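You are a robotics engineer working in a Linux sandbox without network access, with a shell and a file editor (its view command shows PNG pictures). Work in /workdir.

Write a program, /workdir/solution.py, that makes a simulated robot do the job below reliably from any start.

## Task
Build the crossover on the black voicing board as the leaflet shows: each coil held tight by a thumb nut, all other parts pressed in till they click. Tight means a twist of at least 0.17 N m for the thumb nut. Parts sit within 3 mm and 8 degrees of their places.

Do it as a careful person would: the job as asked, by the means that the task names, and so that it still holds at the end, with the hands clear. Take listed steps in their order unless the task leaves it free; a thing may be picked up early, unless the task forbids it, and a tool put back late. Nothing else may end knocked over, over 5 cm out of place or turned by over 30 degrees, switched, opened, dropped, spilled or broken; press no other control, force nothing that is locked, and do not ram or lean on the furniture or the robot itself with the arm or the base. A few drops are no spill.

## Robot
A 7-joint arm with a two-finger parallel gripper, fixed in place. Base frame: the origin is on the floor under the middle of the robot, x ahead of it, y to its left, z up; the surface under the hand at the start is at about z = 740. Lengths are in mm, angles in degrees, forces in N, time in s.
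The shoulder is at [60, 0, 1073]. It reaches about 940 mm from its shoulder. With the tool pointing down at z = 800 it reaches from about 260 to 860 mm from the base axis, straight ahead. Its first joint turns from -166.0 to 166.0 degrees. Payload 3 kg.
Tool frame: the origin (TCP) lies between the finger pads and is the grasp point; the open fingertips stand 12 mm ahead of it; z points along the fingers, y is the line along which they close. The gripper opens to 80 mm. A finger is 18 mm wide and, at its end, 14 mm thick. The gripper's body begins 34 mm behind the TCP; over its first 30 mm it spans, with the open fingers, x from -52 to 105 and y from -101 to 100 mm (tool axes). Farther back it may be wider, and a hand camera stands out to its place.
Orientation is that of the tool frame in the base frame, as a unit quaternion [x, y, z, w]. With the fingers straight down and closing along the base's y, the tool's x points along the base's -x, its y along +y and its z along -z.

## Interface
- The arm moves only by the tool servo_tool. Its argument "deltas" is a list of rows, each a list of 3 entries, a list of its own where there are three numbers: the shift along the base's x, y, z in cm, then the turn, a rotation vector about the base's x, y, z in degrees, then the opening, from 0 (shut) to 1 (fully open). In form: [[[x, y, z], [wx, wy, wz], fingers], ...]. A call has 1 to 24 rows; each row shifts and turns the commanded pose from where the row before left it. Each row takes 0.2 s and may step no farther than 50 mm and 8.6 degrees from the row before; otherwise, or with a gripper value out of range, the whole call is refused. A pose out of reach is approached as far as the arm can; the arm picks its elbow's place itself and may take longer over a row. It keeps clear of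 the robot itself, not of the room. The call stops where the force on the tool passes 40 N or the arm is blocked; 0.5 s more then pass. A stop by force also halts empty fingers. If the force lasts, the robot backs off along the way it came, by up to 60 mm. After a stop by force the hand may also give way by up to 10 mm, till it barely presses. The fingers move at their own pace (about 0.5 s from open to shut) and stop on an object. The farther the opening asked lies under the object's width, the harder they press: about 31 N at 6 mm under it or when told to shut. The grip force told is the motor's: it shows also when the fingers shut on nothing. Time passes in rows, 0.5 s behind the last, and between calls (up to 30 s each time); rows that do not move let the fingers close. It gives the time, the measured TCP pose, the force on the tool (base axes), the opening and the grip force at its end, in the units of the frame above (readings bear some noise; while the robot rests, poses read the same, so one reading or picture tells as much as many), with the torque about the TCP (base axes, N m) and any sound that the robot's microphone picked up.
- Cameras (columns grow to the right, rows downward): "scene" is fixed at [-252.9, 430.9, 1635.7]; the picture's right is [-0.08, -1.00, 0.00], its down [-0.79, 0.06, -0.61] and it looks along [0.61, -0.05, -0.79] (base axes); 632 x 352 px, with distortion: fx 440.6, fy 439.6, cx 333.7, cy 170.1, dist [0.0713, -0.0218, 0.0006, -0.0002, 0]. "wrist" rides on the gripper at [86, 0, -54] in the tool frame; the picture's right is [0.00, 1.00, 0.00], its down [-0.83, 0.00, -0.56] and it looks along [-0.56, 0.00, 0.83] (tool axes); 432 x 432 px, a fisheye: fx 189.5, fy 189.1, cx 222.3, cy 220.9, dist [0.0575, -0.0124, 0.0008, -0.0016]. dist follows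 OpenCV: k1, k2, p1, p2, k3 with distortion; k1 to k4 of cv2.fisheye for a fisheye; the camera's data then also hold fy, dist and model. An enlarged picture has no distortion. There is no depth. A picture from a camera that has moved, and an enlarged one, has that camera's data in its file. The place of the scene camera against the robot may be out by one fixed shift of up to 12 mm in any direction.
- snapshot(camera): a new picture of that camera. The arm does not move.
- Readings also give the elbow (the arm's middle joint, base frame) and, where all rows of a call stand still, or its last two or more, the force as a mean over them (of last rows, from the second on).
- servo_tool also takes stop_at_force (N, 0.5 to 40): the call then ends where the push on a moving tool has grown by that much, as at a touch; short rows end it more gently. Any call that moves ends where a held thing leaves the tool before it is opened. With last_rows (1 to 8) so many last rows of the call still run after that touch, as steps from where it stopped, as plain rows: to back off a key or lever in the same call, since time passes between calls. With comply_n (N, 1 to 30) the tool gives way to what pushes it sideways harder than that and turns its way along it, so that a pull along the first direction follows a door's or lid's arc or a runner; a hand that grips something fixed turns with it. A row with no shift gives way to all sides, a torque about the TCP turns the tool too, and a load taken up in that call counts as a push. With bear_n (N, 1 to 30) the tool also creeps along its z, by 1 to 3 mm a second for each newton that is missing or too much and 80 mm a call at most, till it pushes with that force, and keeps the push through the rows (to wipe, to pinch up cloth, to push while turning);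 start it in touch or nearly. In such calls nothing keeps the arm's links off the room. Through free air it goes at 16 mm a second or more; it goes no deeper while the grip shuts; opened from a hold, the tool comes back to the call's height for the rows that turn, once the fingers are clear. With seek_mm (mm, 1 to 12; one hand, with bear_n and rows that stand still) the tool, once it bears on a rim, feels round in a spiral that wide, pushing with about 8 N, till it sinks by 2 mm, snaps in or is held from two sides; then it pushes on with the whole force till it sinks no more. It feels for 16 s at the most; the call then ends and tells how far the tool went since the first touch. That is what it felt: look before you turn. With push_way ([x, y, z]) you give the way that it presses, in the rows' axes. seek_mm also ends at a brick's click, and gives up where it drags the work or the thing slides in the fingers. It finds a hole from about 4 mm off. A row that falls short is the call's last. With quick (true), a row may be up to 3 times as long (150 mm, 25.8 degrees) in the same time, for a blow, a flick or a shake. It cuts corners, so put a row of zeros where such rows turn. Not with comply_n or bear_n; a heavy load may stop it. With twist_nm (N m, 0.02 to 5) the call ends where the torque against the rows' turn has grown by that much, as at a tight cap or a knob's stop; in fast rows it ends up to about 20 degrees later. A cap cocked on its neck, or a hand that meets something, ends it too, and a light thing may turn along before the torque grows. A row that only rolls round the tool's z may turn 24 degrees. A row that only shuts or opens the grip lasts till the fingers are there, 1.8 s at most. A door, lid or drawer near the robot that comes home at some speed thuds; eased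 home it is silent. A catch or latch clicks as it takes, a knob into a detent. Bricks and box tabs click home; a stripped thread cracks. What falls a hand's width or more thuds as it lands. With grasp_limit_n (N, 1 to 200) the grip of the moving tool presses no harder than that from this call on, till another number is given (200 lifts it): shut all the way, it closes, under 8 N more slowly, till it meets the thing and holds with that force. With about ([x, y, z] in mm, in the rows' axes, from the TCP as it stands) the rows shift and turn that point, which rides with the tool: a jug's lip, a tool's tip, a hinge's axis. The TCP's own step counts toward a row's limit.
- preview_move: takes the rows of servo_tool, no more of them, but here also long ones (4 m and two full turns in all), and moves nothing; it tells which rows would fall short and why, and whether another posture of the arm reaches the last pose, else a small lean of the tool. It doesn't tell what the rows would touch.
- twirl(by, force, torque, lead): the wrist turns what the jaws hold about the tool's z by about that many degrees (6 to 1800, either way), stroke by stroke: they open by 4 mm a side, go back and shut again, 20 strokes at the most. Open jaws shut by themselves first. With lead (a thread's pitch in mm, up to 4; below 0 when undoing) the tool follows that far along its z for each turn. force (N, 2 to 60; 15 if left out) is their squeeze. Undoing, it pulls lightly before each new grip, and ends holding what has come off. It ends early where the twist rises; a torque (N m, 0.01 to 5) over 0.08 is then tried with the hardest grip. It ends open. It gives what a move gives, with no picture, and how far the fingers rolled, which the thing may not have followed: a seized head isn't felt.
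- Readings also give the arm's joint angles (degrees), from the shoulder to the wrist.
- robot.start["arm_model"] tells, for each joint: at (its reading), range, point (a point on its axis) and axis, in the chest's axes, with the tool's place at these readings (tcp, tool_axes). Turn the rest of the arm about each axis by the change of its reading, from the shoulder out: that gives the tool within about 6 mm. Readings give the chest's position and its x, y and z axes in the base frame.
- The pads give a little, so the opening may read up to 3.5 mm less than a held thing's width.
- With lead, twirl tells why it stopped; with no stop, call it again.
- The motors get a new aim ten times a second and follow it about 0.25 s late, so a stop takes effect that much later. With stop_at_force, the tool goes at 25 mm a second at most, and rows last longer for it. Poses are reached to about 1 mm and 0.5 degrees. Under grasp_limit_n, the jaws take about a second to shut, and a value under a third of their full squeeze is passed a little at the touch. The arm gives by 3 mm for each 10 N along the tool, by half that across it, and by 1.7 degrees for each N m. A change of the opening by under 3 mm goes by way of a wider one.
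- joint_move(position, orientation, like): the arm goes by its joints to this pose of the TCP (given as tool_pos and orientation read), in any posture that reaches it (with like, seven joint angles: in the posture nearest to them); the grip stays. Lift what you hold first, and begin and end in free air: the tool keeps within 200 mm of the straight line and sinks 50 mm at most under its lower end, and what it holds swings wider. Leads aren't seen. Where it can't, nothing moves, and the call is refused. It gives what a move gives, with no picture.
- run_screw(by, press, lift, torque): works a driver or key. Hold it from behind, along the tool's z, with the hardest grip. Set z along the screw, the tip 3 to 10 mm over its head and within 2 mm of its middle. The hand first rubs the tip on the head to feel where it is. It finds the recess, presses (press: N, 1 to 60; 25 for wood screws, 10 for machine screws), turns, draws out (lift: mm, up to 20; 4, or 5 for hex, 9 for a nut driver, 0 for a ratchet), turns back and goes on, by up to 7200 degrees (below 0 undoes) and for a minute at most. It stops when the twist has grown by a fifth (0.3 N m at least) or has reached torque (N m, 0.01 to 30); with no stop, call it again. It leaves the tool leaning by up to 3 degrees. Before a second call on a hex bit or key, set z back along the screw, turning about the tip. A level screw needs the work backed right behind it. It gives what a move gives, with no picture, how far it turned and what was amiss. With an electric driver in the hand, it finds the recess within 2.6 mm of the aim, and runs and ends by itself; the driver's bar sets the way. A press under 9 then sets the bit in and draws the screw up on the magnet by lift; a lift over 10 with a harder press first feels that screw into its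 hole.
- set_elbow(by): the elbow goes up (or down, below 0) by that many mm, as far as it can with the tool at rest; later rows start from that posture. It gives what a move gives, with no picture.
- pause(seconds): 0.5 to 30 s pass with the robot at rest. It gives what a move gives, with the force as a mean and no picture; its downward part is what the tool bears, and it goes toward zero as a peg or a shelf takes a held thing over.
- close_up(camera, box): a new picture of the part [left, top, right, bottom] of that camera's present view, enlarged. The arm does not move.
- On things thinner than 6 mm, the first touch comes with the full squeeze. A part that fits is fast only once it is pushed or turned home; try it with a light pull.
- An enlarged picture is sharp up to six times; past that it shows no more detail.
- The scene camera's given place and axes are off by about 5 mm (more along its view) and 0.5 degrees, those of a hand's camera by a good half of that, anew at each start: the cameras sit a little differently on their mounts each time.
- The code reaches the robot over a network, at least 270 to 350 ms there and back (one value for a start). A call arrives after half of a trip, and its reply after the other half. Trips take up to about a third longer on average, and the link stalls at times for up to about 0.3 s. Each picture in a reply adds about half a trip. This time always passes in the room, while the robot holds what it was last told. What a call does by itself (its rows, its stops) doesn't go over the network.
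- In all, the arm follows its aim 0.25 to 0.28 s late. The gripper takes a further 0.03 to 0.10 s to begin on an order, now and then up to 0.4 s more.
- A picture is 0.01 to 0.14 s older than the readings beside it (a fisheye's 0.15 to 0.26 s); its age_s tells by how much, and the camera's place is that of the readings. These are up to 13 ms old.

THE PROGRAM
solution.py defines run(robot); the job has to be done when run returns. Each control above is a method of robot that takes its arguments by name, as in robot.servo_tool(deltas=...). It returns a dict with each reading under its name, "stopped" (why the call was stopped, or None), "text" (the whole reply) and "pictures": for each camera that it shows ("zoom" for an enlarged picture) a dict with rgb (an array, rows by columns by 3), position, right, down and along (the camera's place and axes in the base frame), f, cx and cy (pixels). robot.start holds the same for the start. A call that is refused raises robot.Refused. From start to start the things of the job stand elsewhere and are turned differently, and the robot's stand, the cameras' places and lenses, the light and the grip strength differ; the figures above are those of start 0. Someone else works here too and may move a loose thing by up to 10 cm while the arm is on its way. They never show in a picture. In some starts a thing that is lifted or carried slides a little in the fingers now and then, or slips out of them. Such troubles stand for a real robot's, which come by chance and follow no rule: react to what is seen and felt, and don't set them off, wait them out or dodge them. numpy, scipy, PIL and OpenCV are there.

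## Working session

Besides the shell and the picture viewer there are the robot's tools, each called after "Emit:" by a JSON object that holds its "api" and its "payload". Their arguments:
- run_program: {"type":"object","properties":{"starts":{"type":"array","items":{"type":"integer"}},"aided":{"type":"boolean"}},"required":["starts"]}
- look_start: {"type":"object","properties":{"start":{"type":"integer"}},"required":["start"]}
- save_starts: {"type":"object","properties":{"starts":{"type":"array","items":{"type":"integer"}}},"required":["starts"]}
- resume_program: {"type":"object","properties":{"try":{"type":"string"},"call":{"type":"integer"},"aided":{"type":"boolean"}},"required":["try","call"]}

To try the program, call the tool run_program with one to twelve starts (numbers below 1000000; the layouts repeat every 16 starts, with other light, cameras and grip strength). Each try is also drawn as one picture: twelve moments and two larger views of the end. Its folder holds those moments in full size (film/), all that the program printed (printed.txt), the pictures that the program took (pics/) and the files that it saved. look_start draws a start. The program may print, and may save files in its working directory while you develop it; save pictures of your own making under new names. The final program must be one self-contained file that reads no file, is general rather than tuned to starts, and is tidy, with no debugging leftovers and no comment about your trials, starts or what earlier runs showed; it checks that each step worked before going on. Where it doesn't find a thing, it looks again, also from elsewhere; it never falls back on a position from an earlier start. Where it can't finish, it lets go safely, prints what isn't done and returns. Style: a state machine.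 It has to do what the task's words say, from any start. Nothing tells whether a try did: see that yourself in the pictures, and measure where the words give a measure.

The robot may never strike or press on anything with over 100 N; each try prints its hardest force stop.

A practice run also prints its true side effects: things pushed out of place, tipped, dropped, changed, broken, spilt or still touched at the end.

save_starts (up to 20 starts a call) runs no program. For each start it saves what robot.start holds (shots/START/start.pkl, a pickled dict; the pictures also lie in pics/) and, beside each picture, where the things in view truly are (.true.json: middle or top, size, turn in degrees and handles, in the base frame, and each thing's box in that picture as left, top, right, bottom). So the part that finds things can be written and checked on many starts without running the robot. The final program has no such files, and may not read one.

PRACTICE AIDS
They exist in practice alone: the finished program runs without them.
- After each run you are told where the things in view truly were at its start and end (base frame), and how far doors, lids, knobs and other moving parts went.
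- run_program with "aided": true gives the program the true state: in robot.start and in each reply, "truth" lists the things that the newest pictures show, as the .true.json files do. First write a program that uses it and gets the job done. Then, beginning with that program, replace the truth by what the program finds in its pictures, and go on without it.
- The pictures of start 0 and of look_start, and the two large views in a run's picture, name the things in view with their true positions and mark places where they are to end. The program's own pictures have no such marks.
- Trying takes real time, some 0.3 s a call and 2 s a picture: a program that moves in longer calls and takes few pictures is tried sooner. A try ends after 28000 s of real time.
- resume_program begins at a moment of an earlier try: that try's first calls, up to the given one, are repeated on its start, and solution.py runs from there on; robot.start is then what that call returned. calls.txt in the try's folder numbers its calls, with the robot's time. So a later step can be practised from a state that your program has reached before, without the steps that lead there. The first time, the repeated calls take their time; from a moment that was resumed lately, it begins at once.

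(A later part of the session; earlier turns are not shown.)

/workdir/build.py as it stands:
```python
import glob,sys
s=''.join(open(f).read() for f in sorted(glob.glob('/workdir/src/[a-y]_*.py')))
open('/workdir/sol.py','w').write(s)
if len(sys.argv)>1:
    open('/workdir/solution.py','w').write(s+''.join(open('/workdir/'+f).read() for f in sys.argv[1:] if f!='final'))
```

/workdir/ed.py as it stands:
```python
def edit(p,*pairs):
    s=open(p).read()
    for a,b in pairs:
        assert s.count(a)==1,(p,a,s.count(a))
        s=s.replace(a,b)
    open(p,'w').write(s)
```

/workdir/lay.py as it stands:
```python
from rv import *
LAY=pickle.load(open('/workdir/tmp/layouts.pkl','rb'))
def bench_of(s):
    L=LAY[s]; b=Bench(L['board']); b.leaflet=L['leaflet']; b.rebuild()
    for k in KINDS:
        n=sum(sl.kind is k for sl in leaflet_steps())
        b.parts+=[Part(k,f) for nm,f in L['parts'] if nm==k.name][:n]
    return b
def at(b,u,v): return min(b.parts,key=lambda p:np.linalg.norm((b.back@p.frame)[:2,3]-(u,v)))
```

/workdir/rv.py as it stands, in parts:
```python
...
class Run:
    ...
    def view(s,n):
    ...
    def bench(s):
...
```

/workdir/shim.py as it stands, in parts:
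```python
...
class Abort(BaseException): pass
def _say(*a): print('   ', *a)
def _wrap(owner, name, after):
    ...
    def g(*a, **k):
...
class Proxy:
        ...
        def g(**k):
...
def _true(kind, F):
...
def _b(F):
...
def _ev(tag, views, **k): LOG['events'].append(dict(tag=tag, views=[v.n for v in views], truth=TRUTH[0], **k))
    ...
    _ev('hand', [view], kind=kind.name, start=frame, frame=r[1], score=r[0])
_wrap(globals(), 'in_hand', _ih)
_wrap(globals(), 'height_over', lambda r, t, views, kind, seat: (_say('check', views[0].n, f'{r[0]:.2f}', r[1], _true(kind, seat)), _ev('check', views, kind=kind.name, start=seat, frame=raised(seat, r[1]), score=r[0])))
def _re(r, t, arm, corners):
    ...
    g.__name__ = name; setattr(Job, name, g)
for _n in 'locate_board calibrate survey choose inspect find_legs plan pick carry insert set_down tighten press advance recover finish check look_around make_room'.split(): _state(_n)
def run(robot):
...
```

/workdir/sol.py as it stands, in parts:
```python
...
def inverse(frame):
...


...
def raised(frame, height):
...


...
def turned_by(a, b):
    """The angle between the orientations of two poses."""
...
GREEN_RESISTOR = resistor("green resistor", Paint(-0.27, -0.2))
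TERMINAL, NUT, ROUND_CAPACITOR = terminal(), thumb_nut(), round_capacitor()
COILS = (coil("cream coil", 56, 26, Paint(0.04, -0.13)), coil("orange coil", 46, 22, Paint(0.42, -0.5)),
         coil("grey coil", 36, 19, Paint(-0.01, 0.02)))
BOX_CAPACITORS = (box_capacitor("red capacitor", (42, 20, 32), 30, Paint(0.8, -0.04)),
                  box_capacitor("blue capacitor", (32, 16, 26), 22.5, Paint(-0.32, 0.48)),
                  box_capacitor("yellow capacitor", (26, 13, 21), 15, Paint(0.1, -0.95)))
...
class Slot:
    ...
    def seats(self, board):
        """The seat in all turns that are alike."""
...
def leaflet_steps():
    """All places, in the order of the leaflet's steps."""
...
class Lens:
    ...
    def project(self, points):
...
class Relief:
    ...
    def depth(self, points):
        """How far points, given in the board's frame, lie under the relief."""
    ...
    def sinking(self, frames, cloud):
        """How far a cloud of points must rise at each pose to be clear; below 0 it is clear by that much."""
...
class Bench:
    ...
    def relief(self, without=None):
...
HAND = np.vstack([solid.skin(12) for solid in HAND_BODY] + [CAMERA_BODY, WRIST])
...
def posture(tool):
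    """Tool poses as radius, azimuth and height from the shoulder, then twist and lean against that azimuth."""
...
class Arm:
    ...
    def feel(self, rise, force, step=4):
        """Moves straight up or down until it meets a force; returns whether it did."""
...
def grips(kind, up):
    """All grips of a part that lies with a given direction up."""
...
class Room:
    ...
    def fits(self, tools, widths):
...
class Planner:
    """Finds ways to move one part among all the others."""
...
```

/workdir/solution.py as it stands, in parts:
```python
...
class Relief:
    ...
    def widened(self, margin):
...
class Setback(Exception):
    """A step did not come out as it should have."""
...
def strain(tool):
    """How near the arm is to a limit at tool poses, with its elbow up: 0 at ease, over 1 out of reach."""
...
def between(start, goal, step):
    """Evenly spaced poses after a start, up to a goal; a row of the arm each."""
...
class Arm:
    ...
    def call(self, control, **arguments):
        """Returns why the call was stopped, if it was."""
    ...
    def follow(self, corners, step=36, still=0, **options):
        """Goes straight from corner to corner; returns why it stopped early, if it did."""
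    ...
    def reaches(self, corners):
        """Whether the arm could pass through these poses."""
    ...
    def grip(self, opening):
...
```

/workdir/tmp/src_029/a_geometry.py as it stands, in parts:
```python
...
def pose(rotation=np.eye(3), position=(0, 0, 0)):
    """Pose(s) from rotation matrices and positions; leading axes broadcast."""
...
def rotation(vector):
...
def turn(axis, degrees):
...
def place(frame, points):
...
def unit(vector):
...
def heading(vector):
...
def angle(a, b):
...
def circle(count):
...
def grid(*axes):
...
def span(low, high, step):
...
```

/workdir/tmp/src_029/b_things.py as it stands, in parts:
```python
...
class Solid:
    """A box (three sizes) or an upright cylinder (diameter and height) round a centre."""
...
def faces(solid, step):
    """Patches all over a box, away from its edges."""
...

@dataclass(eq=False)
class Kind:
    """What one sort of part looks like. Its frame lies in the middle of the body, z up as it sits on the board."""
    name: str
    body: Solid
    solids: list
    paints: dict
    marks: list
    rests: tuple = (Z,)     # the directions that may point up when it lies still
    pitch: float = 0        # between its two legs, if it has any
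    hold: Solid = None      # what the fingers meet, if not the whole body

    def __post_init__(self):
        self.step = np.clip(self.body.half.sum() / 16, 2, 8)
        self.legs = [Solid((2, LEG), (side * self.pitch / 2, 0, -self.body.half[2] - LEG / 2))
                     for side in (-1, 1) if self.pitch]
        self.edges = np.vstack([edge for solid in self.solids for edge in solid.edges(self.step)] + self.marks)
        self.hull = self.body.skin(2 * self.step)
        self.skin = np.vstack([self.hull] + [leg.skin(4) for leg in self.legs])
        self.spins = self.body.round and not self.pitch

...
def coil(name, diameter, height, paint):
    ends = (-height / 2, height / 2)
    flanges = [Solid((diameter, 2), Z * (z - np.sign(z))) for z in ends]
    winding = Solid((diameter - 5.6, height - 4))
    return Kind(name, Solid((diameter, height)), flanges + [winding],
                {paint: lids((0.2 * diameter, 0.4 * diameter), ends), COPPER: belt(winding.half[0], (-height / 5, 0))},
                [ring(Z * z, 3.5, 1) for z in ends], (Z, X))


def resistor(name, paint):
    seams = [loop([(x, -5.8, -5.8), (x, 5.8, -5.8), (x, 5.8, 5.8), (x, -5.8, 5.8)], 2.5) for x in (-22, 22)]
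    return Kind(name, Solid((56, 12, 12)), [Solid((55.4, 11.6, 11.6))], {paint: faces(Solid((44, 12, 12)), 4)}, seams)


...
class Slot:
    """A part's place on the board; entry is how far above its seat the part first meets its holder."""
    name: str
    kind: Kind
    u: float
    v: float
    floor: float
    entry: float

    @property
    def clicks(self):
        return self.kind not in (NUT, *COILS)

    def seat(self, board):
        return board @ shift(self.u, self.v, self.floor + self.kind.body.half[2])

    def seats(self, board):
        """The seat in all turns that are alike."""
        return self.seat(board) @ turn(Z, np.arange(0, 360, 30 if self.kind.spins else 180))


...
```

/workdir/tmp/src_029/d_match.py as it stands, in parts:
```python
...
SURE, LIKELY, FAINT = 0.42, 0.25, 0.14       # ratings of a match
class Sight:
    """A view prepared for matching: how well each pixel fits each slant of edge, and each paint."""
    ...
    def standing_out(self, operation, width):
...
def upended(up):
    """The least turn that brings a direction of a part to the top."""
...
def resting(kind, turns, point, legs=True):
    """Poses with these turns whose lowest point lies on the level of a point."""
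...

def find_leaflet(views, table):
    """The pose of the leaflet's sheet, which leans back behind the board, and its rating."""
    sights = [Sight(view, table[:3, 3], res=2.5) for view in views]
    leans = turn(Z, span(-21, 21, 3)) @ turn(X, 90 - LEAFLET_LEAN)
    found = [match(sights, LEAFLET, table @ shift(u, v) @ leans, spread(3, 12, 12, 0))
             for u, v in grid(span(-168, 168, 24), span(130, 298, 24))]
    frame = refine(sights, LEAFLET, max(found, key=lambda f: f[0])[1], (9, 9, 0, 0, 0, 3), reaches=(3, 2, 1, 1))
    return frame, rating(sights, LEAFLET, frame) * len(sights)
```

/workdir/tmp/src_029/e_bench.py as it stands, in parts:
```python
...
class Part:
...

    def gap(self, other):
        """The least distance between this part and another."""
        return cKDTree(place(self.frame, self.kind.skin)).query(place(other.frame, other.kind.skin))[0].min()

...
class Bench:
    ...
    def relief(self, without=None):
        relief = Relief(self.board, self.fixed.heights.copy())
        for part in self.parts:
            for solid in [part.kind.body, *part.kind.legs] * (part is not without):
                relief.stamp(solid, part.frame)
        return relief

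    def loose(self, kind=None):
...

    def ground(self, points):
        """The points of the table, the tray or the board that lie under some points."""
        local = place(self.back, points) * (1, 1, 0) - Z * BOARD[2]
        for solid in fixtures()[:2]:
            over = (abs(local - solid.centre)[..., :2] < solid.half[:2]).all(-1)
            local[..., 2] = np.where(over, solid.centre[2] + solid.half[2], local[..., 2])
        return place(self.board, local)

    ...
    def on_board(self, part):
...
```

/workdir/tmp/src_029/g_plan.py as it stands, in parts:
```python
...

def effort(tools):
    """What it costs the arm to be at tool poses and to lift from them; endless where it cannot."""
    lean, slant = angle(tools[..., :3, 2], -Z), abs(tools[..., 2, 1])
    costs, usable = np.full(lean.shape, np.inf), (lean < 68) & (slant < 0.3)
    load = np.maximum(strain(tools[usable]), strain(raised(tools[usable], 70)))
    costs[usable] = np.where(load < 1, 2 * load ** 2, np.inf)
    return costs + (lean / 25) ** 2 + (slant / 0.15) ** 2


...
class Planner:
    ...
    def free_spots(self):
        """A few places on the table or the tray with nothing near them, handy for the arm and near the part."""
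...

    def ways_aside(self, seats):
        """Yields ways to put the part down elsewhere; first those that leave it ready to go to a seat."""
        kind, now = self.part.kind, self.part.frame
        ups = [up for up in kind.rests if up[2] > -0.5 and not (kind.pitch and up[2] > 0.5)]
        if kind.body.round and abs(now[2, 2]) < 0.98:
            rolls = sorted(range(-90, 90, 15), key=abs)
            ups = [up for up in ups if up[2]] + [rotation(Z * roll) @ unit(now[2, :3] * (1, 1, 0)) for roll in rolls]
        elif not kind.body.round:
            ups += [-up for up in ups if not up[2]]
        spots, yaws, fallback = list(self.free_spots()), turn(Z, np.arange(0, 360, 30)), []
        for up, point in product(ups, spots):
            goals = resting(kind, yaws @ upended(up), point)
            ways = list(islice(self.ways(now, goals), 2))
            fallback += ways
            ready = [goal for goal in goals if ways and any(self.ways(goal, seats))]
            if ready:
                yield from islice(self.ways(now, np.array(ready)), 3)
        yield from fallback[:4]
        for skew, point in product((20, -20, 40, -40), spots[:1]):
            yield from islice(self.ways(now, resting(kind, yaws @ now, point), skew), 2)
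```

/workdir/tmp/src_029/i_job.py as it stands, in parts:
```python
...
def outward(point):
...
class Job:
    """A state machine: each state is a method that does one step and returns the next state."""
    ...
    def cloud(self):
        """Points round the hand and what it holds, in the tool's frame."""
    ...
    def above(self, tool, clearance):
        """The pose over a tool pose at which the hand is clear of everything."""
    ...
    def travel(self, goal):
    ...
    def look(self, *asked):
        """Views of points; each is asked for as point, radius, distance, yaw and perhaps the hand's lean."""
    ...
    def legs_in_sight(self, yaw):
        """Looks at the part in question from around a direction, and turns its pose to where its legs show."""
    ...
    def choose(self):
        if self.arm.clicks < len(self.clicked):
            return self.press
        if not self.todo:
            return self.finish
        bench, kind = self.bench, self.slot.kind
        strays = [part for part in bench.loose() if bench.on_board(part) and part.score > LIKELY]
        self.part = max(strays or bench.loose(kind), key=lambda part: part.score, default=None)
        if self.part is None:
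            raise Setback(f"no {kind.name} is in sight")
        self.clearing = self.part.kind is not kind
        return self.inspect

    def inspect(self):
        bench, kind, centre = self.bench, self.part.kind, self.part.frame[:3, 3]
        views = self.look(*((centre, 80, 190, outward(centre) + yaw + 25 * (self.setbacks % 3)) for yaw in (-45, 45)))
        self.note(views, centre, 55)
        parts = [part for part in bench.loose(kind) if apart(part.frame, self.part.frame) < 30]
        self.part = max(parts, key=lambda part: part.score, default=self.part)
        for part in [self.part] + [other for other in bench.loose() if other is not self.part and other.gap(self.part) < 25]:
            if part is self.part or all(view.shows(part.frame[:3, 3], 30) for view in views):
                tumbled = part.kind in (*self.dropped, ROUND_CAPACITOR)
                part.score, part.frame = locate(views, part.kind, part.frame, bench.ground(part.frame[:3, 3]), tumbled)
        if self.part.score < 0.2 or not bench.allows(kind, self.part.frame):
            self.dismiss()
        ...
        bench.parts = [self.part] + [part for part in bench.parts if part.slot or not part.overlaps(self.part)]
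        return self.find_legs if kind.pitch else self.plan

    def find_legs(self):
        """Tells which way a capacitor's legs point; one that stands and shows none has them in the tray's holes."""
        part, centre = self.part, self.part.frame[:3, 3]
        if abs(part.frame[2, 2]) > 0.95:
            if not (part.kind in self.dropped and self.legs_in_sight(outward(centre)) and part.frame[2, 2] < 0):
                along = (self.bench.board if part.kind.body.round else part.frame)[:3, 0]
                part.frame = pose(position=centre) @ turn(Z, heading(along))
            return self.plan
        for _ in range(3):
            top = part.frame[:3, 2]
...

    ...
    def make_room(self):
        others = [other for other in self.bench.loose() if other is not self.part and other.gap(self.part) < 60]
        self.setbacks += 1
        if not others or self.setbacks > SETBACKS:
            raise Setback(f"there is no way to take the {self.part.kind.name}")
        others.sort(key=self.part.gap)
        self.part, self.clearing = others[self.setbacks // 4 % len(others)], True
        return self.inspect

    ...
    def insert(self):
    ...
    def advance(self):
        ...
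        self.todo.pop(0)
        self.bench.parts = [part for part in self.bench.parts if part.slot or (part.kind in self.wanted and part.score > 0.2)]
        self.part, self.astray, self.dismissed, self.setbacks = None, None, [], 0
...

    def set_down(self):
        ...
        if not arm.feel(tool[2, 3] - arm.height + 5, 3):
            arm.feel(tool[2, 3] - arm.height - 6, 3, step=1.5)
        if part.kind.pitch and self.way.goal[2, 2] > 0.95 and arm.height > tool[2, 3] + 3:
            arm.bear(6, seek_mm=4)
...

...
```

View /workdir/tmp/a.png

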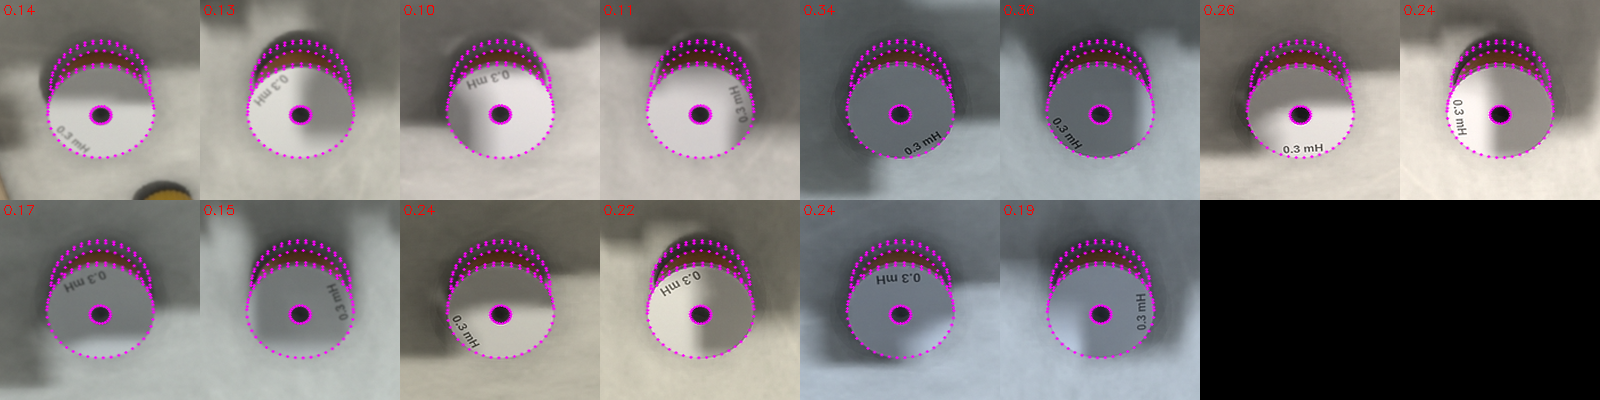

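```bash
cd /workdir && python3 - <<'E'
from ed import edit
edit('src/b_things.py',
('''@dataclass(eq=False)
class Kind:''','''@dataclass(eq=False)
class Label:
    """Points on a part's top among which its value is printed, and the share of them that the ink covers."""
    points: np.ndarray
    ink: float


@dataclass(eq=False)
class Kind:'''),
('''    hold: Solid = None      # what the fingers meet, if not the whole body
''','''    hold: Solid = None      # what the fingers meet, if not the whole body
    label: Label = None     # if nothing else tells its top
'''),
('''    winding = Solid((diameter - 5.6, height - 4))
''','''    winding = Solid((diameter - 5.6, height - 4))
    label = Label(np.vstack([circle(120) * diameter * share + Z * ends[1] for share in np.linspace(0.3, 0.42, 7)]), 0.055)
'''),
('''for z in ends], (Z, X))''','''for z in ends], (Z, X), label=label)'''),
('''{paint: faces(Solid((44, 12, 12)), 4)}, seams)''','''{paint: faces(Solid((44, 12, 12)), 4)}, seams,
                label=Label(grid(span(-17, 17, 0.5), span(-3, 3, 0.5), [5.8]), 0.55))'''))
edit('src/d_match.py',
('''def find_leaflet(''','''def printed(view, kind, frame):
    """Whether a view shows print on what would be the top of a part at a pose."""
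    sight = Sight(view, frame[:3, 3], res=0.35)
    cells = sight.cells(view.project(place(frame, kind.label.points)))
    return np.mean(sight.standing_out(cv2.MORPH_BLACKHAT, 2.5).take(cells, mode="clip") > 0.07) > 0.4 * kind.label.ink


def find_leaflet('''))
edit('src/e_bench.py',
('''* (part is not without):''','''* (part is not without and part.certain):'''),
('''    def gap(self, other):''','''    @property
    def certain(self):
        return bool(self.slot or self.score > LIKELY)

    def gap(self, other):'''))
edit('src/g_plan.py',
('''def effort(tools):''','''def next_rests(kind, was):
    """The directions that a part could have up when it is put down again, the better ones first."""
    if not kind.body.round:
        sides = [side * axis for axis in (Y, X) for side in (1, -1) if axis @ kind.body.half < 3 * kind.body.half.min()]
    elif abs(was[2]) > 0.98:
        sides = list(circle(8))
    else:
        sides = list(rotation(np.outer(range(-90, 90, 15), Z)) @ unit(was * (1, 1, 0)))
    sides.sort(key=lambda side: round(angle(side, was)))
    return [up for up in (sides if kind.pitch else [Z] + sides * (was[2] < 0.8)) if angle(up, was) < 125]


def effort(tools):'''),
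(open('src/g_plan.py').read()[open('src/g_plan.py').read().index('    def ways_aside'):],
'''    def ways_down(self, rests, point):
        """Yields ways to leave the part on a point in one of some turns, or so near to one that it falls into it."""
        kind, now = self.part.kind, self.part.frame
        was, up = now[2, :3], rests[0, 2, :3]
        yield from islice(self.ways(now, resting(kind, rests, point)), 3)
        axis = unit(np.cross(was, up))
        if angle(was, up) > 45 and not (kind.body.round and abs(axis[2]) > 0.9):
            topples = heading(np.max(kind.hull @ np.array([up, np.cross(axis, up)]).T, 0))
            yield from islice(self.ways(now, resting(kind, rests @ turn(axis, min(topples - 14, 30)), point)), 3)

    def ways_aside(self, seats):
        """Yields ways to put the part down elsewhere; first those that leave it ready to go to a seat."""
        kind, now = self.part.kind, self.part.frame
        spots, yaws, fallback = list(self.free_spots()), turn(Z, np.arange(0, 360, 30)), []
        for up, point in product(next_rests(kind, now[2, :3]), spots):
            rests = yaws @ upended(up)
            ways = list(islice(self.ways_down(rests, point), 2))
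            fallback += ways
            ready = [bool(ways) and any(self.ways(goal, seats)) for goal in resting(kind, rests, point)]
            if any(ready):
                yield from self.ways_down(rests[ready], point)
        yield from fallback[:4]
        for skew, point in product((20, -20, 40, -40), spots[:1]):
            yield from islice(self.ways(now, resting(kind, yaws @ now, point), skew), 2)
'''))
edit('src/i_job.py',
('''if bench.on_board(part) and part.score > LIKELY]''','''if bench.on_board(part) and part.certain]'''),
('''        for part in [self.part] + [other for other in bench.loose() if other is not self.part and other.gap(self.part) < 25]:
''','''        for part in [self.part] + bench.neighbours(self.part, 25):
'''),
('''        return self.find_legs if kind.pitch else self.plan
''','''        return self.find_legs if kind.pitch else self.find_print if kind.label and kind in self.dropped else self.plan

    def find_print(self):
        """Tells which way up a part lies that is alike on several sides but for the print on its top."""
        kind, centre = self.part.kind, self.part.frame[:3, 3]
        alike = self.part.frame @ turn(X, np.arange(0, 360, 180 if kind.body.round else 90))
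        *open_sides, underside = sorted(alike, key=lambda frame: -frame[2, 2])

        def shows_print(frame):
            viewpoint = (outward(centre) + 45, 0) if frame[2, 2] > 0.9 else (heading(-frame[:3, 2]), -20)
            return printed(*self.look((centre, 42, 170, *viewpoint)), kind, frame)

        self.part.frame = next(filter(shows_print, open_sides), underside)
        return self.plan
'''),
('''        others = [other for other in self.bench.loose() if other is not self.part and other.gap(self.part) < 60]
''','''        others = self.bench.neighbours(self.part, 60)
'''),
('''        others.sort(key=self.part.gap)
''',''),
('''if part.slot or (part.kind in self.wanted and part.score > 0.2)]''','''if part.slot or (part.kind in self.wanted and part.certain)]'''))
edit('src/e_bench.py',
('''    def ground(self, points):''','''    def neighbours(self, part, gap):
        """The loose parts within a gap of one, the nearest first."""
        return sorted((other for other in self.loose() if other is not part and other.certain and part.gap(other) < gap), key=part.gap)

    def ground(self, points):'''))
E
sed -n 30,118p src/a_geometry.py; cat t_job.py | head -60
```

```text
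def shift(x=0, y=0, z=0):
    return pose(position=(x, y, z))


def rotation(vector):
    vector = np.asarray(vector, float)
    return Rotation.from_rotvec(vector.reshape(-1, 3), degrees=True).as_matrix().reshape(vector.shape + (3,))


def turn(axis, degrees):
    return pose(rotation(np.multiply.outer(degrees, axis)))


def rotvec(matrix):
    return Rotation.from_matrix(matrix[..., :3, :3]).as_rotvec(degrees=True)


def inverse(frame):
    back = np.swapaxes(frame[..., :3, :3], -1, -2)
    return pose(back, -(back @ frame[..., :3, 3:])[..., 0])


def place(frame, points):
    return np.asarray(points, float) @ np.swapaxes(frame[..., :3, :3], -1, -2) + (
        frame[:3, 3] if frame.ndim == 2 else frame[..., None, :3, 3])


def nudged(frame, step):
    """The pose shifted by step[:3] and turned about its own origin by step[3:], both in base axes."""
    step = np.asarray(step, float)
    return pose(rotation(step[..., 3:]) @ frame[..., :3, :3], frame[..., :3, 3] + step[..., :3])


def raised(frame, height):
    return shift(z=height) @ frame


def unit(vector):
    return vector / (np.linalg.norm(vector, axis=-1, keepdims=True) + 1e-9)


def dot(a, b):
    return np.sum(a * b, -1, keepdims=True)


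def wrap(degrees, low=-180):
    return (degrees - low) % 360 + low


def heading(vector):
    return np.degrees(np.arctan2(vector[..., 1], vector[..., 0]))


def angle(a, b):
    return np.degrees(np.arccos(np.clip(np.sum(unit(a) * unit(b), -1), -1, 1)))


def apart(a, b):
    return np.linalg.norm(a[..., :3, 3] - b[..., :3, 3], axis=-1)


def turned_by(a, b):
    """The angle between the orientations of two poses."""
    return np.degrees(np.arccos(np.clip((np.sum(a[..., :3, :3] * b[..., :3, :3], (-1, -2)) - 1) / 2, -1, 1)))


def about_origin(frame, turns):
    """A pose turned in base axes about its own origin."""
    return pose(turns[..., :3, :3] @ frame[:3, :3], frame[:3, 3])


def circle(count):
    steps = np.arange(count) * 2 * np.pi / count
    return np.c_[np.cos(steps), np.sin(steps), 0 * steps]


def grid(*axes):
    return np.stack(np.meshgrid(*axes, indexing="ij"), -1).reshape(-1, len(axes))


def span(low, high, step):
    return np.linspace(low, high, int(np.ceil((high - low) / step)) + 1)


def shell(low, high, step):
    """Points on the surface of a box."""
    points = grid(*(span(a, b, step) for a, b in zip(low, high)))
    return points[(np.isclose(points, low) | np.isclose(points, high)).any(1)]

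from lay import *
import resource
def sim(b,verbose=False):
    out=[]; todo=leaflet_steps()
    for slot in todo:
        if not b.loose(slot.kind): out.append(slot.name+':none'); continue
        n=0; part=None; tag=''
        while n<10:
            clearing=part is not None; part=part or b.loose(slot.kind)[0]
            seats=next(s for s in todo[todo.index(slot):] if s.kind is part.kind).seats(b.board)
            P=Planner(b,part); w=None if clearing else next(P.ways(part.frame,seats),None)
            if w: part.frame,part.slot=w.goal,slot; g=inverse(w.grip)[:3,3]; tag+='!'*int(np.linalg.norm(g)>16.5); break
            w=next(P.ways_aside(seats),None); n+=1
            if w: tag+='a' if w.width in P.widths else 's'; part.frame=w.goal; part=None; continue
            o=sorted([x for x in b.loose() if x is not part and x.gap(part)<60],key=part.gap); tag+='r'
            if not o: n=99; break
            part=o[n//4%len(o)]
        if n>=10: tag+=f' FAIL {(b.back@part.frame)[:3,3].round() if part else ""} r={posture(part.frame)[0] if part else 0:.0f}'; b.parts.remove(part or b.loose(slot.kind)[0])
        if tag: out.append(slot.name+':'+tag)
    return out
if __name__=='__main__':
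    for a in sys.argv[1:]:
        t=time.process_time(); ids=list(map(int,a.split(','))); b=bench_of(ids[0])
        if len(ids)>1:
            B=LAY[ids[1]]['board']; M=B@b.back; L=B@inverse(LAY[ids[2]]['board'])@LAY[ids[2]]['leaflet']; ps=b.parts
            b=Bench(B); b.leaflet=L; b.rebuild()
            b.parts=[Part(p.kind,M@p.frame) for p in ps]; b.parts=[p for p in b.parts if 235<posture(p.frame)[0]<860 and b.fixed.widened(4).depth(place(b.back@p.frame,p.kind.hull)).max()<(5 if p.kind.pitch else 1)+99*(abs((b.back@p.frame)[1,3])<110)]
        print(a,' '.join(sim(b)),f'{time.process_time()-t:.0f}s',resource.getrusage(0).ru_maxrss//1024,flush=True)
```

```bash
cd /workdir && python3 build.py && cat > t13.py <<'E'
from lay import *
def fall(kind,F,b):
    up=F[2,:3]; c=[Z,-Z]+([unit(up*(1,1,0))] if kind.body.round else [X,-X,Y,-Y])
    u=max(c,key=lambda u:u@up); ax=np.cross(u,up)
    G=F@turn(unit(ax),angle(u,up)) if angle(u,up)>0.01 else F
    return resting(kind,G,b.ground(F[:3,3]))
rng=np.random.default_rng(int(sys.argv[1]))
for L in map(int,sys.argv[2:]):
  for kind,up in ((TERMINAL,Y),(TERMINAL,X),(TERMINAL,-Z),(GREEN_RESISTOR,Y),(GREEN_RESISTOR,-Z),(NUT,-Z),(NUT,X),(COILS[0],-Z),(COILS[2],-Z),(COILS[2],X),(BOX_CAPACITORS[0],-Z),(BOX_CAPACITORS[2],X),(BOX_CAPACITORS[2],Y),(BOX_CAPACITORS[1],Y),(ROUND_CAPACITOR,-Z)):
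    b=bench_of(L); t=time.process_time()
    for slot in leaflet_steps():
        part=b.loose(slot.kind)[0]
        if slot.kind is kind and (rng.random()<0.5 or slot is [s for s in leaflet_steps() if s.kind is kind][-1] or len(b.loose(kind))==1): break
        part.frame,part.slot=slot.seat(b.board),slot
    while True:
        p=b.ground(place(b.board,[rng.uniform(-300,300),rng.uniform(-200,100),0])); part.frame=resting(kind,turn(Z,rng.uniform(0,360))@upended(up),p)
        if b.relief(part).depth(place(b.back@part.frame,kind.skin)).max()<0.5 and posture(part.frame)[0]>280: break
    out=[]; seats=slot.seats(b.board)
    for n in range(6):
        P=Planner(b,part); w=next(P.ways(part.frame,seats),None)
        if w: out.append(f'FIT {posture(part.frame@w.grip)[3:].round()} {posture(w.goal@w.grip)[3:].round()}'); break
        w=next(P.ways_aside(seats),None)
        if not w: out.append('NONE'); break
        lean=[round(angle((F@w.grip)[:3,2],-Z)) for F in (part.frame,w.goal)]
        part.frame=fall(kind,w.goal,b); out.append(f'{part.frame[2,:3].round(1)} short {turned_by(part.frame,w.goal):.0f} lean {lean} w{w.width}')
    print(L,slot.name,kind.name[:9],up,'->',' | '.join(out),f'{time.process_time()-t:.0f}s',flush=True)
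E
(timeout 560 python3 t13.py 1 3 > tmp/o1 2>&1 &  timeout 560 python3 t13.py 2 7 > tmp/o2 2>&1; wait; cat tmp/o1 tmp/o2 | sed 's/-0\./0./g; s/\[ */[/g; s/  */ /g')
```

```text
Traceback (most recent call last):
 File "/workdir/t13.py", line 22, in <module>
 w=next(P.ways_aside(seats),None)
 File "/workdir/sol.py", line 1222, in ways_aside
 for up, point in product(next_rests(kind, now[2, :3]), spots):
 ~~~~~~~~~~^^^^^^^^^^^^^^^^^^
 File "/workdir/sol.py", line 1126, in next_rests
 return [up for up in (sides if kind.pitch else [Z] + sides * (was[2] < 0.8)) if angle(up, was) < 125]
 ~~~~~~^~~~~~~~~~~~~~~~
TypeError: can't multiply sequence by non-int of type 'numpy.bool'
Traceback (most recent call last):
 File "/workdir/t13.py", line 22, in <module>
 w=next(P.ways_aside(seats),None)
 File "/workdir/sol.py", line 1222, in ways_aside
 for up, point in product(next_rests(kind, now[2, :3]), spots):
 ~~~~~~~~~~^^^^^^^^^^^^^^^^^^
 File "/workdir/sol.py", line 1126, in next_rests
 return [up for up in (sides if kind.pitch else [Z] + sides * (was[2] < 0.8)) if angle(up, was) < 125]
 ~~~~~~^~~~~~~~~~~~~~~~
TypeError: can't multiply sequence by non-int of type 'numpy.bool'
```

```bash
cd /workdir && python3 - <<'E'
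from ed import edit
edit('src/g_plan.py',('''    return [up for up in (sides if kind.pitch else [Z] + sides * (was[2] < 0.8)) if angle(up, was) < 125]''',
'''    ups = sides if kind.pitch else [Z] if was[2] > 0.8 else [Z, *sides]
    return [up for up in ups if angle(up, was) < 125]'''))
E
python3 build.py; (timeout 560 python3 t13.py 1 3 > tmp/o1 2>&1 &  timeout 560 python3 t13.py 2 7 > tmp/o2 2>&1; wait; cat tmp/o1 tmp/o2 | sed 's/-0\./0./g; s/\[ */[/g; s/  */ /g')
```

```text
3 HIGH terminal [0. 1. 0.] -> [1. 0. 0.] short 18 lean [23, 49] w24.0 | FIT [169. 6. 29.] [-86. 60. 4.] 13s
3 IN terminal [1. 0. 0.] -> [0. 0. 1.] short 29 lean [38, 24] w14.0 | FIT [-57. 0. 0.] [63. 0. 0.] 14s
3 IN terminal [0. 0. -1.] -> [0. 1. 0.] short 30 lean [30, 30] w22.0 | [0. 0. 1.] short 16 lean [45, 29] w22.0 | FIT [109. 0. 0.] [-27. 0. 0.] 29s
3 R2 green res [0. 1. 0.] -> [0. 1. 0.] short 0 lean [0, 0] w12.0 | [0. 0. 1.] short 30 lean [30, 30] w56.0 | FIT [-27. 0. 0.] [77. 0. 0.] 16s
3 R2 green res [0. 0. -1.] -> [0. -1. 0.] short 30 lean [15, 45] w56.0 | [0. 0. 1.] short 30 lean [15, 45] w56.0 | FIT [13. 0. 0.] [77. 0. 0.] 14s
3 L1 thumb nut [0. 0. -1.] -> [0. 0. -1.] short 0 lean [0, 0] w32.3 | [0. 0. -1.] short 0 lean [0, 0] w32.3 | [0. 0. -1.] short 0 lean [0, 0] w32.3 | [0. 0. -1.] short 0 lean [0, 0] w32.3 | [0. 0. -1.] short 0 lean [0, 0] w32.3 | [0. 0. -1.] short 0 lean [0, 0] w32.3 75s
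3 L1 thumb nut [1. 0. 0.] -> [1. 0. 0.] short 0 lean [0, 0] w8.6 | FIT [156. 12. 27.] [70. -56. 21.] 13s
3 L1 cream coi [0. 0. -1.] -> [1. 0. 0.] short 11 lean [45, 34] w56.0 | FIT [120. -52. -30.] [100. 30. 5.] 19s
3 L3 grey coil [0. 0. -1.] -> [1. 0. 0.] short 14 lean [30, 46] w36.0 | FIT [121. -45. -27.] [84. 37. -4.] 20s
3 L3 grey coil [1. 0. 0.] -> [0. 0. 1.] short 30 lean [38, 23] w36.0 | FIT [109. 0. 0.] [-36. 0. 0.] 27s
3 C1 red capac [0. 0. -1.] -> [0. 1. 0.] short 0 lean [60, 30] w42.0 | FIT [155. -19. -41.] [161. 14. 43.] 10s
3 C3 yellow ca [1. 0. 0.] -> FIT [-111. 56. -22.] [84. 30. -3.] 1s
3 C3 yellow ca [0. 1. 0.] -> [0. 1. 0.] short 0 lean [0, 0] w34.0 | [0. 1. 0.] short 0 lean [0, 0] w26.0 | [0. 1. 0.] short 0 lean [0, 0] w26.0 | [0. 1. 0.] short 0 lean [0, 0] w26.0 | [0. 1. 0.] short 0 lean [0, 0] w26.0 | [0. 1. 0.] short 0 lean [0, 0] w26.0 53s
3 C2 blue capa [0. 1. 0.] -> [0. 1. 0.] short 0 lean [0, 0] w32.0 | [0. 1. 0.] short 0 lean [0, 0] w32.0 | [0. 1. 0.] short 0 lean [0, 0] w32.0 | [0. 1. 0.] short 0 lean [0, 0] w32.0 | [0. 1. 0.] short 0 lean [0, 0] w32.0 | [0. 1. 0.] short 0 lean [0, 0] w32.0 57s
3 C5 round cap [0. 0. -1.] -> [1. 0. 0.] short 30 lean [8, 53] w25.0 | FIT [-113. 41. -18.] [92. 45. 2.] 10s
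7 LOW terminal [0. 1. 0.] -> [0. 0. 1.] short 16 lean [30, 44] w22.0 | FIT [14. 0. 0.] [-21. 0. 0.] 14s
7 HIGH terminal [1. 0. 0.] -> [0. 0. 1.] short 0 lean [38, 53] w14.0 | FIT [-16. 0. 0.] [99. 0. 0.] 13s
7 IN terminal [0. 0. -1.] -> [1. 0. 0.] short 30 lean [23, 38] w14.0 | FIT [-16. -8. -29.] [66. -55. 24.] 17s
7 R2 green res [0. 1. 0.] -> [0. 0. 1.] short 30 lean [30, 30] w56.0 | FIT [134. 0. 0.] [82. 0. 0.] 10s
7 R2 green res [0. 0. -1.] -> [0. 0. -1.] short 0 lean [0, 0] w20.0 | [0. 1. 0.] short 30 lean [22, 38] w56.0 | [0. 0. 1.] short 30 lean [23, 37] w56.0 | FIT [126. 0. 0.] [82. 0. 0.] 27s
7 L1 thumb nut [0. 0. -1.] -> [0. 0. -1.] short 0 lean [0, 0] w32.3 | [0. 0. -1.] short 0 lean [0, 0] w32.3 | [0. 0. -1.] short 0 lean [0, 0] w32.3 | [0. 0. -1.] short 0 lean [0, 0] w32.3 | [0. 0. -1.] short 0 lean [0, 0] w32.3 | [0. 0. -1.] short 0 lean [0, 0] w32.3 70s
7 L1 thumb nut [1. 0. 0.] -> [0. 0. 1.] short 30 lean [30, 30] w24.3 | FIT [10. 0. 0.] [13. 0. 0.] 15s
7 L1 cream coi [0. 0. -1.] -> [1. 0. 0.] short 0 lean [30, 60] w56.0 | FIT [105. 36. 10.] [43. -36. 38.] 18s
7 L3 grey coil [0. 0. -1.] -> [0. 1. 0.] short 14 lean [22, 54] w36.0 | FIT [128. -41. -33.] [118. 33. 18.] 49s
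7 L3 grey coil [1. 0. 0.] -> [0. 0. 1.] short 30 lean [23, 38] w36.0 | FIT [44. 0. 0.] [148. 0. 0.] 22s
7 C1 red capac [0. 0. -1.] -> [0. 1. 0.] short 30 lean [22, 38] w42.0 | FIT [113. -41. -18.] [165. 12. 43.] 11s
7 C3 yellow ca [1. 0. 0.] -> FIT [-38. 28. 36.] [90. 45. 0.] 1s
7 C3 yellow ca [0. 1. 0.] -> [0. 1. 0.] short 0 lean [0, 0] w26.0 | [0. 1. 0.] short 0 lean [0, 0] w26.0 | [0. 1. 0.] short 0 lean [0, 0] w26.0 | [0. 1. 0.] short 0 lean [0, 0] w26.0 | [0. 1. 0.] short 0 lean [0, 0] w26.0 | [0. 1. 0.] short 0 lean [0, 0] w26.0 54s
7 C2 blue capa [0. 1. 0.] -> [0. 1. 0.] short 0 lean [0, 0] w32.0 | [0. 1. 0.] short 0 lean [0, 0] w32.0 | [0. 1. 0.] short 0 lean [0, 0] w32.0 | [0. 1. 0.] short 0 lean [0, 0] w32.0 | [0. 1. 0.] short 0 lean [0, 0] w32.0 | [0. 1. 0.] short 0 lean [0, 0] w32.0 61s
7 C4 round cap [0. 0. -1.] -> [1. 0. 0.] short 0 lean [38, 53] w25.0 | FIT [-12. -6. -29.] [-84. 60. 6.] 9s
```

```bash
cd /workdir && python3 - <<'E'
from lay import *
b=bench_of(3); part=b.loose(NUT)[0]
P=Planner(b,part); pt=next(P.free_spots())
part.frame=resting(NUT,upended(-Z),pt); P=Planner(b,part)
T=part.frame@P.grips; ok=(abs(T[:,2,1])<0.1)&(P.widths<26)
ok[ok]=P.tight.fits(T[ok],P.widths[ok])
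lean=np.degrees(np.arcsin(T[ok][:,2,0])); print('pick leans',np.unique(lean.round()))
for l in np.unique(lean.round()):
    m=lean.round()==l; g=np.unique(inverse(P.grips[ok][m])[:,:3,3].round(1),axis=0); print(l,g[:,[0,2]].tolist(),P.faults[ok][m].min().round(1))
E
```

```text
pick leans [-15.  -8.  -7.  -0.   7.   8.  15.]
-15.0 [[4.0, 8.0]] 2.6
-8.0 [[0.0, 8.0], [4.0, 8.0]] 2.1
-7.0 [[-0.0, 8.0], [4.0, 8.0]] 2.1
-0.0 [[-4.0, 8.0], [-0.0, 8.0], [4.0, 8.0]] 2.1
7.0 [[-4.0, 8.0], [0.0, 8.0]] 2.1
8.0 [[-4.0, 8.0], [0.0, 8.0]] 2.1
15.0 [[-4.0, 8.0]] 2.6
```

```bash
cd /workdir && python3 - <<'E'
from ed import edit
edit('src/g_plan.py',('''    sides.sort(key=lambda side: round(angle(side, was)))
''','''    sides.sort(key=lambda side: round(angle(side, was)))
    if kind in BOX_CAPACITORS and abs(was[1]) > 0.9:        # from lying flat it gets onto its end only by way of its top
        sides.insert(0, -Z)
'''),
('''            yield from islice(self.ways(now, resting(kind, rests @ turn(axis, min(topples - 14, 30)), point)), 3)
''','''            goals = resting(kind, rests @ turn(axis, min(topples - 14, 30)), point)
            yield from islice(self.ways(now, goals), 3)
            if kind is NUT:                                 # the fingers cannot lean far on it, so the hand needs more room
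                yield from islice(self.ways(now, raised(goals, 12)), 3)
'''))
edit('src/i_job.py',('''            arm.feel(tool[2, 3] - arm.height - 6, 3, step=1.5)
''','''            arm.feel(tool[2, 3] - arm.height + max(self.bench.relief().sinking(tool, HAND) + 1, -6), 3, step=1.5)
'''))
E
python3 build.py; sed -i 's/for kind,up in (.*):$/for kind,up in ((NUT,-Z),(BOX_CAPACITORS[2],Y),(BOX_CAPACITORS[1],Y),(BOX_CAPACITORS[0],Y),(BOX_CAPACITORS[0],X),(BOX_CAPACITORS[1],-Z),(ROUND_CAPACITOR,Y)):/' t13.py; (timeout 560 python3 t13.py 1 3 10 > tmp/o1 2>&1 &  timeout 560 python3 t13.py 2 7 9 > tmp/o2 2>&1; wait; cat tmp/o1 tmp/o2 | sed 's/-0\./0./g; s/\[ */[/g; s/  */ /g')
```

```text
3 L3 thumb nut [0. 0. -1.] -> [1. 0. 0.] short 15 lean [15, 60] w24.3 | FIT [19. 10. -28.] [-95. 60. -6.] 10s
3 C3 yellow ca [0. 1. 0.] -> [0. 1. 0.] short 0 lean [0, 0] w42.0 | [0. 0. -1.] short 18 lean [45, 27] w26.0 | [1. 0. 0.] short 0 lean [53, 38] w13.0 | FIT [155. -19. -41.] [85. 45. -4.] 28s
3 C2 blue capa [0. 1. 0.] -> [0. 0. -1.] short 18 lean [45, 27] w32.0 | [1. 0. 0.] short 0 lean [53, 38] w16.0 | FIT [155. -26. -54.] [79. 29. -6.] 30s
3 C1 red capac [0. 1. 0.] -> [0. 1. 0.] short 0 lean [0, 0] w42.0 | FIT [-113. 41. -18.] [161. 14. 43.] 8s
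3 C1 red capac [1. 0. 0.] -> FIT [201. -14. 35.] [70. -49. 18.] 1s
3 C2 blue capa [0. 0. -1.] -> [1. 0. 0.] short 25 lean [15, 50] w16.0 | FIT [107. -50. -16.] [79. 37. -7.] 19s
3 C4 round cap [0. 1. 0.] -> [0.3 1. 0. ] short 0 lean [0, 15] w25.0 | FIT [139. -34. -40.] [-14. -9. -36.] 14s
10 L2 thumb nut [0. 0. -1.] -> [1. 0. 0.] short 15 lean [15, 60] w24.3 | FIT [126. -36. -27.] [151. 22. 39.] 8s
10 C3 yellow ca [0. 1. 0.] -> [0. 1. 0.] short 0 lean [0, 0] w26.0 | [0. 1. 0.] short 0 lean [0, 0] w26.0 | FIT [-127. 48. -36.] [190. -5. 30.] 18s
10 C2 blue capa [0. 1. 0.] -> [0. 0. -1.] short 18 lean [45, 27] w32.0 | [1. 0. 0.] short 0 lean [53, 38] w16.0 | FIT [139. -39. -46.] [94. 30. 2.] 29s
10 C1 red capac [0. 1. 0.] -> FIT [-88. 45. 2.] [174. 5. 45.] 1s
10 C1 red capac [1. 0. 0.] -> FIT [85. -52. 5.] [86. 37. -3.] 1s
10 C2 blue capa [0. 0. -1.] -> [1. 0. 0.] short 0 lean [30, 60] w16.0 | FIT [126. -42. -31.] [94. 37. 3.] 17s
10 C4 round cap [0. 1. 0.] -> [0.3 1. 0. ] short 0 lean [0, 15] w25.0 | FIT [-8. 7. 52.] [182. -1. 37.] 19s
7 L1 thumb nut [0. 0. -1.] -> [0. 1. 0.] short 15 lean [15, 60] w24.3 | FIT [-21. -8. -21.] [73. -65. 20.] 9s
7 C3 yellow ca [0. 1. 0.] -> [0. 1. 0.] short 0 lean [0, 0] w26.0 | [0. 0. -1.] short 18 lean [38, 35] w26.0 | [1. 0. 0.] short 25 lean [38, 28] w13.0 | FIT [143. -31. -42.] [89. 37. -1.] 30s
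7 C2 blue capa [0. 1. 0.] -> [0. 1. 0.] short 0 lean [0, 0] w32.0 | [0. 0. -1.] short 18 lean [23, 50] w32.0 | [1. 0. 0.] short 25 lean [30, 35] w16.0 | FIT [112. -49. -20.] [83. 37. -5.] 42s
7 C1 red capac [0. 1. 0.] -> FIT [62. -40. 21.] [165. 12. 43.] 1s
7 C1 red capac [1. 0. 0.] -> FIT [99. -59. -9.] [76. 29. -7.] 1s
7 C2 blue capa [0. 0. -1.] -> [1. 0. 0.] short 0 lean [30, 60] w16.0 | FIT [98. -52. -7.] [83. 37. -5.] 16s
7 C4 round cap [0. 1. 0.] -> FIT [-132. 45. -40.] [6. 3. -30.] 1s
9 L1 thumb nut [0. 0. -1.] -> [0.7 0.7 0. ] short 15 lean [15, 60] w24.3 | FIT [-82. 37. 5.] [109. 50. 17.] 19s
9 C3 yellow ca [0. 1. 0.] -> [0. 0. -1.] short 18 lean [30, 42] w26.0 | [1. 0. 0.] short 0 lean [53, 38] w13.0 | FIT [111. -49. -19.] [78. 37. -8.] 24s
9 C2 blue capa [0. 1. 0.] -> FIT [12. -11. 51.] [161. 12. 35.] 1s
9 C1 red capac [0. 1. 0.] -> [0. 1. 0.] short 0 lean [0, 0] w42.0 | FIT [208. 21. -40.] [154. 20. 41.] 9s
9 C1 red capac [1. 0. 0.] -> FIT [21. -22. 56.] [65. 27. -13.] 2s
9 C2 blue capa [0. 0. -1.] -> [0. 0. -1.] short 0 lean [0, 0] w40.0 | [1. 0. 0.] short 0 lean [53, 38] w16.0 | FIT [146. -29. -44.] [72. 36. -12.] 26s
9 C4 round cap [0. 1. 0.] -> FIT [149. -23. -39.] [176. 3. 45.] 1s
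```

```bash
cd /workdir && python3 - <<'E'
from ed import edit
edit('src/i_job.py',('''        """Tells which way a capacitor's legs point; one that stands and shows none has them in the tray's holes."""
        part, centre = self.part, self.part.frame[:3, 3]
        if abs(part.frame[2, 2]) > 0.95:
            if not (part.kind in self.dropped and self.legs_in_sight(outward(centre)) and part.frame[2, 2] < 0):
                along = (self.bench.board if part.kind.body.round else part.frame)[:3, 0]
                part.frame = pose(position=centre) @ turn(Z, heading(along))
            return self.plan
''','''        """Tells which way a capacitor's legs point; one that stands on the tray and shows none has them in its holes."""
        part, centre = self.part, self.part.frame[:3, 3]
        if abs(part.frame[2, 2]) > 0.95:
            on_table = centre[2] - part.kind.body.half[2] < self.bench.table[2, 3] + 3
            seen = (on_table or part.kind in self.dropped) and self.legs_in_sight(outward(centre))
            along = (self.bench.board if part.kind.body.round and not seen else part.frame)[:3, 0]
            legs_up = on_table or (seen and part.frame[2, 2] < 0)
            part.frame = pose(position=centre) @ turn(Z, heading(along)) @ turn(X, 180 * legs_up)
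            return self.plan
'''))
edit('shim.py',("inspect find_legs plan","inspect find_legs find_print plan"),
("_wrap(globals(), 'in_hand', _ih)","""_wrap(globals(), 'in_hand', _ih)
_wrap(globals(), 'printed', lambda r, t, view, kind, frame: (_say('print', view.n, r, _b(frame), 'cos', (unit(view.pose[:3,3] - frame[:3,3]) @ frame[:3,2]).round(2), _true(kind, frame)), _ev('print', [view], kind=kind.name, frame=frame, score=r)))"""))
E
cat > drops.py <<'E'


# ======================= induced drops (practice only)
def PRE(job):
    import zlib
    seed = zlib.crc32(job.robot.start['pictures']['scene']['rgb'].tobytes()); rng = np.random.default_rng(seed); done = set()
    carry = Job.carry
    def let_go(self, corners):
        arm = self.arm
        poses = [p for a, b in zip([arm.pose, *corners], corners) for p in between(a, b, 22)]
        rows = arm.rows(poses)
        for r in rows[-2:]: r[2] = min(1, (arm.width + 8) / 80)
        for i in range(len(rows) % 24 - 24, len(rows), 24):
            if rows[max(i, 0):i + 24]: arm.call('servo_tool', deltas=rows[max(i, 0):i + 24])
        _say('INDUCED DROP', self.part.kind.name, _b(arm.pose @ inverse(self.grip)))
        arm.follow([raised(arm.pose, 30)]); arm.grip(0)
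        _say('fell', _true(self.part.kind, arm.pose))
        raise Setback('induced drop')
    def my_carry(self):
        key, arm, kind = len(self.todo), self.arm, self.part.kind
        if key not in done:
            done.add(key)
            if rng.random() < (0.3 if kind in (NUT, TERMINAL) else 0.22):
                if rng.random() < 0.65 and abs(self.part.frame[2, 2]) > 0.95:
                    for point in self.planner.free_spots():
                        for _ in range(30):
                            axis = X if 'resistor' in kind.name else rotation(Z * rng.uniform(0, 360)) @ X
                            F = pose(position=point) @ turn(Z, rng.uniform(0, 360)) @ turn(axis, rng.choice([-1, 1]) * rng.uniform(60, 80))
                            tool = F @ self.grip; tool = raised(tool, self.bench.relief().widened(12).sinking(tool, self.cloud()) + 12)
                            path = self.path(arm.pose, tool)
                            if strain(np.array(path)).max() < 0.7 and arm.reaches(path):
                                self.travel(tool); let_go(self, [tool, tool, tool])
                path = self.path(arm.pose, self.above(self.way.goal @ self.grip, 16))
                let_go(self, path[:int(rng.integers(3, len(path) - 1)) + 1])
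        return carry(self)
    my_carry.__name__ = 'carry'
    Job.carry = my_carry
E
python3 build.py && python3 build.py shim.py drops.py && python3 -c "
import solution" && rm -rf tmp/src_030 && cp -r src tmp/src_030
```

```text
(no output)
```

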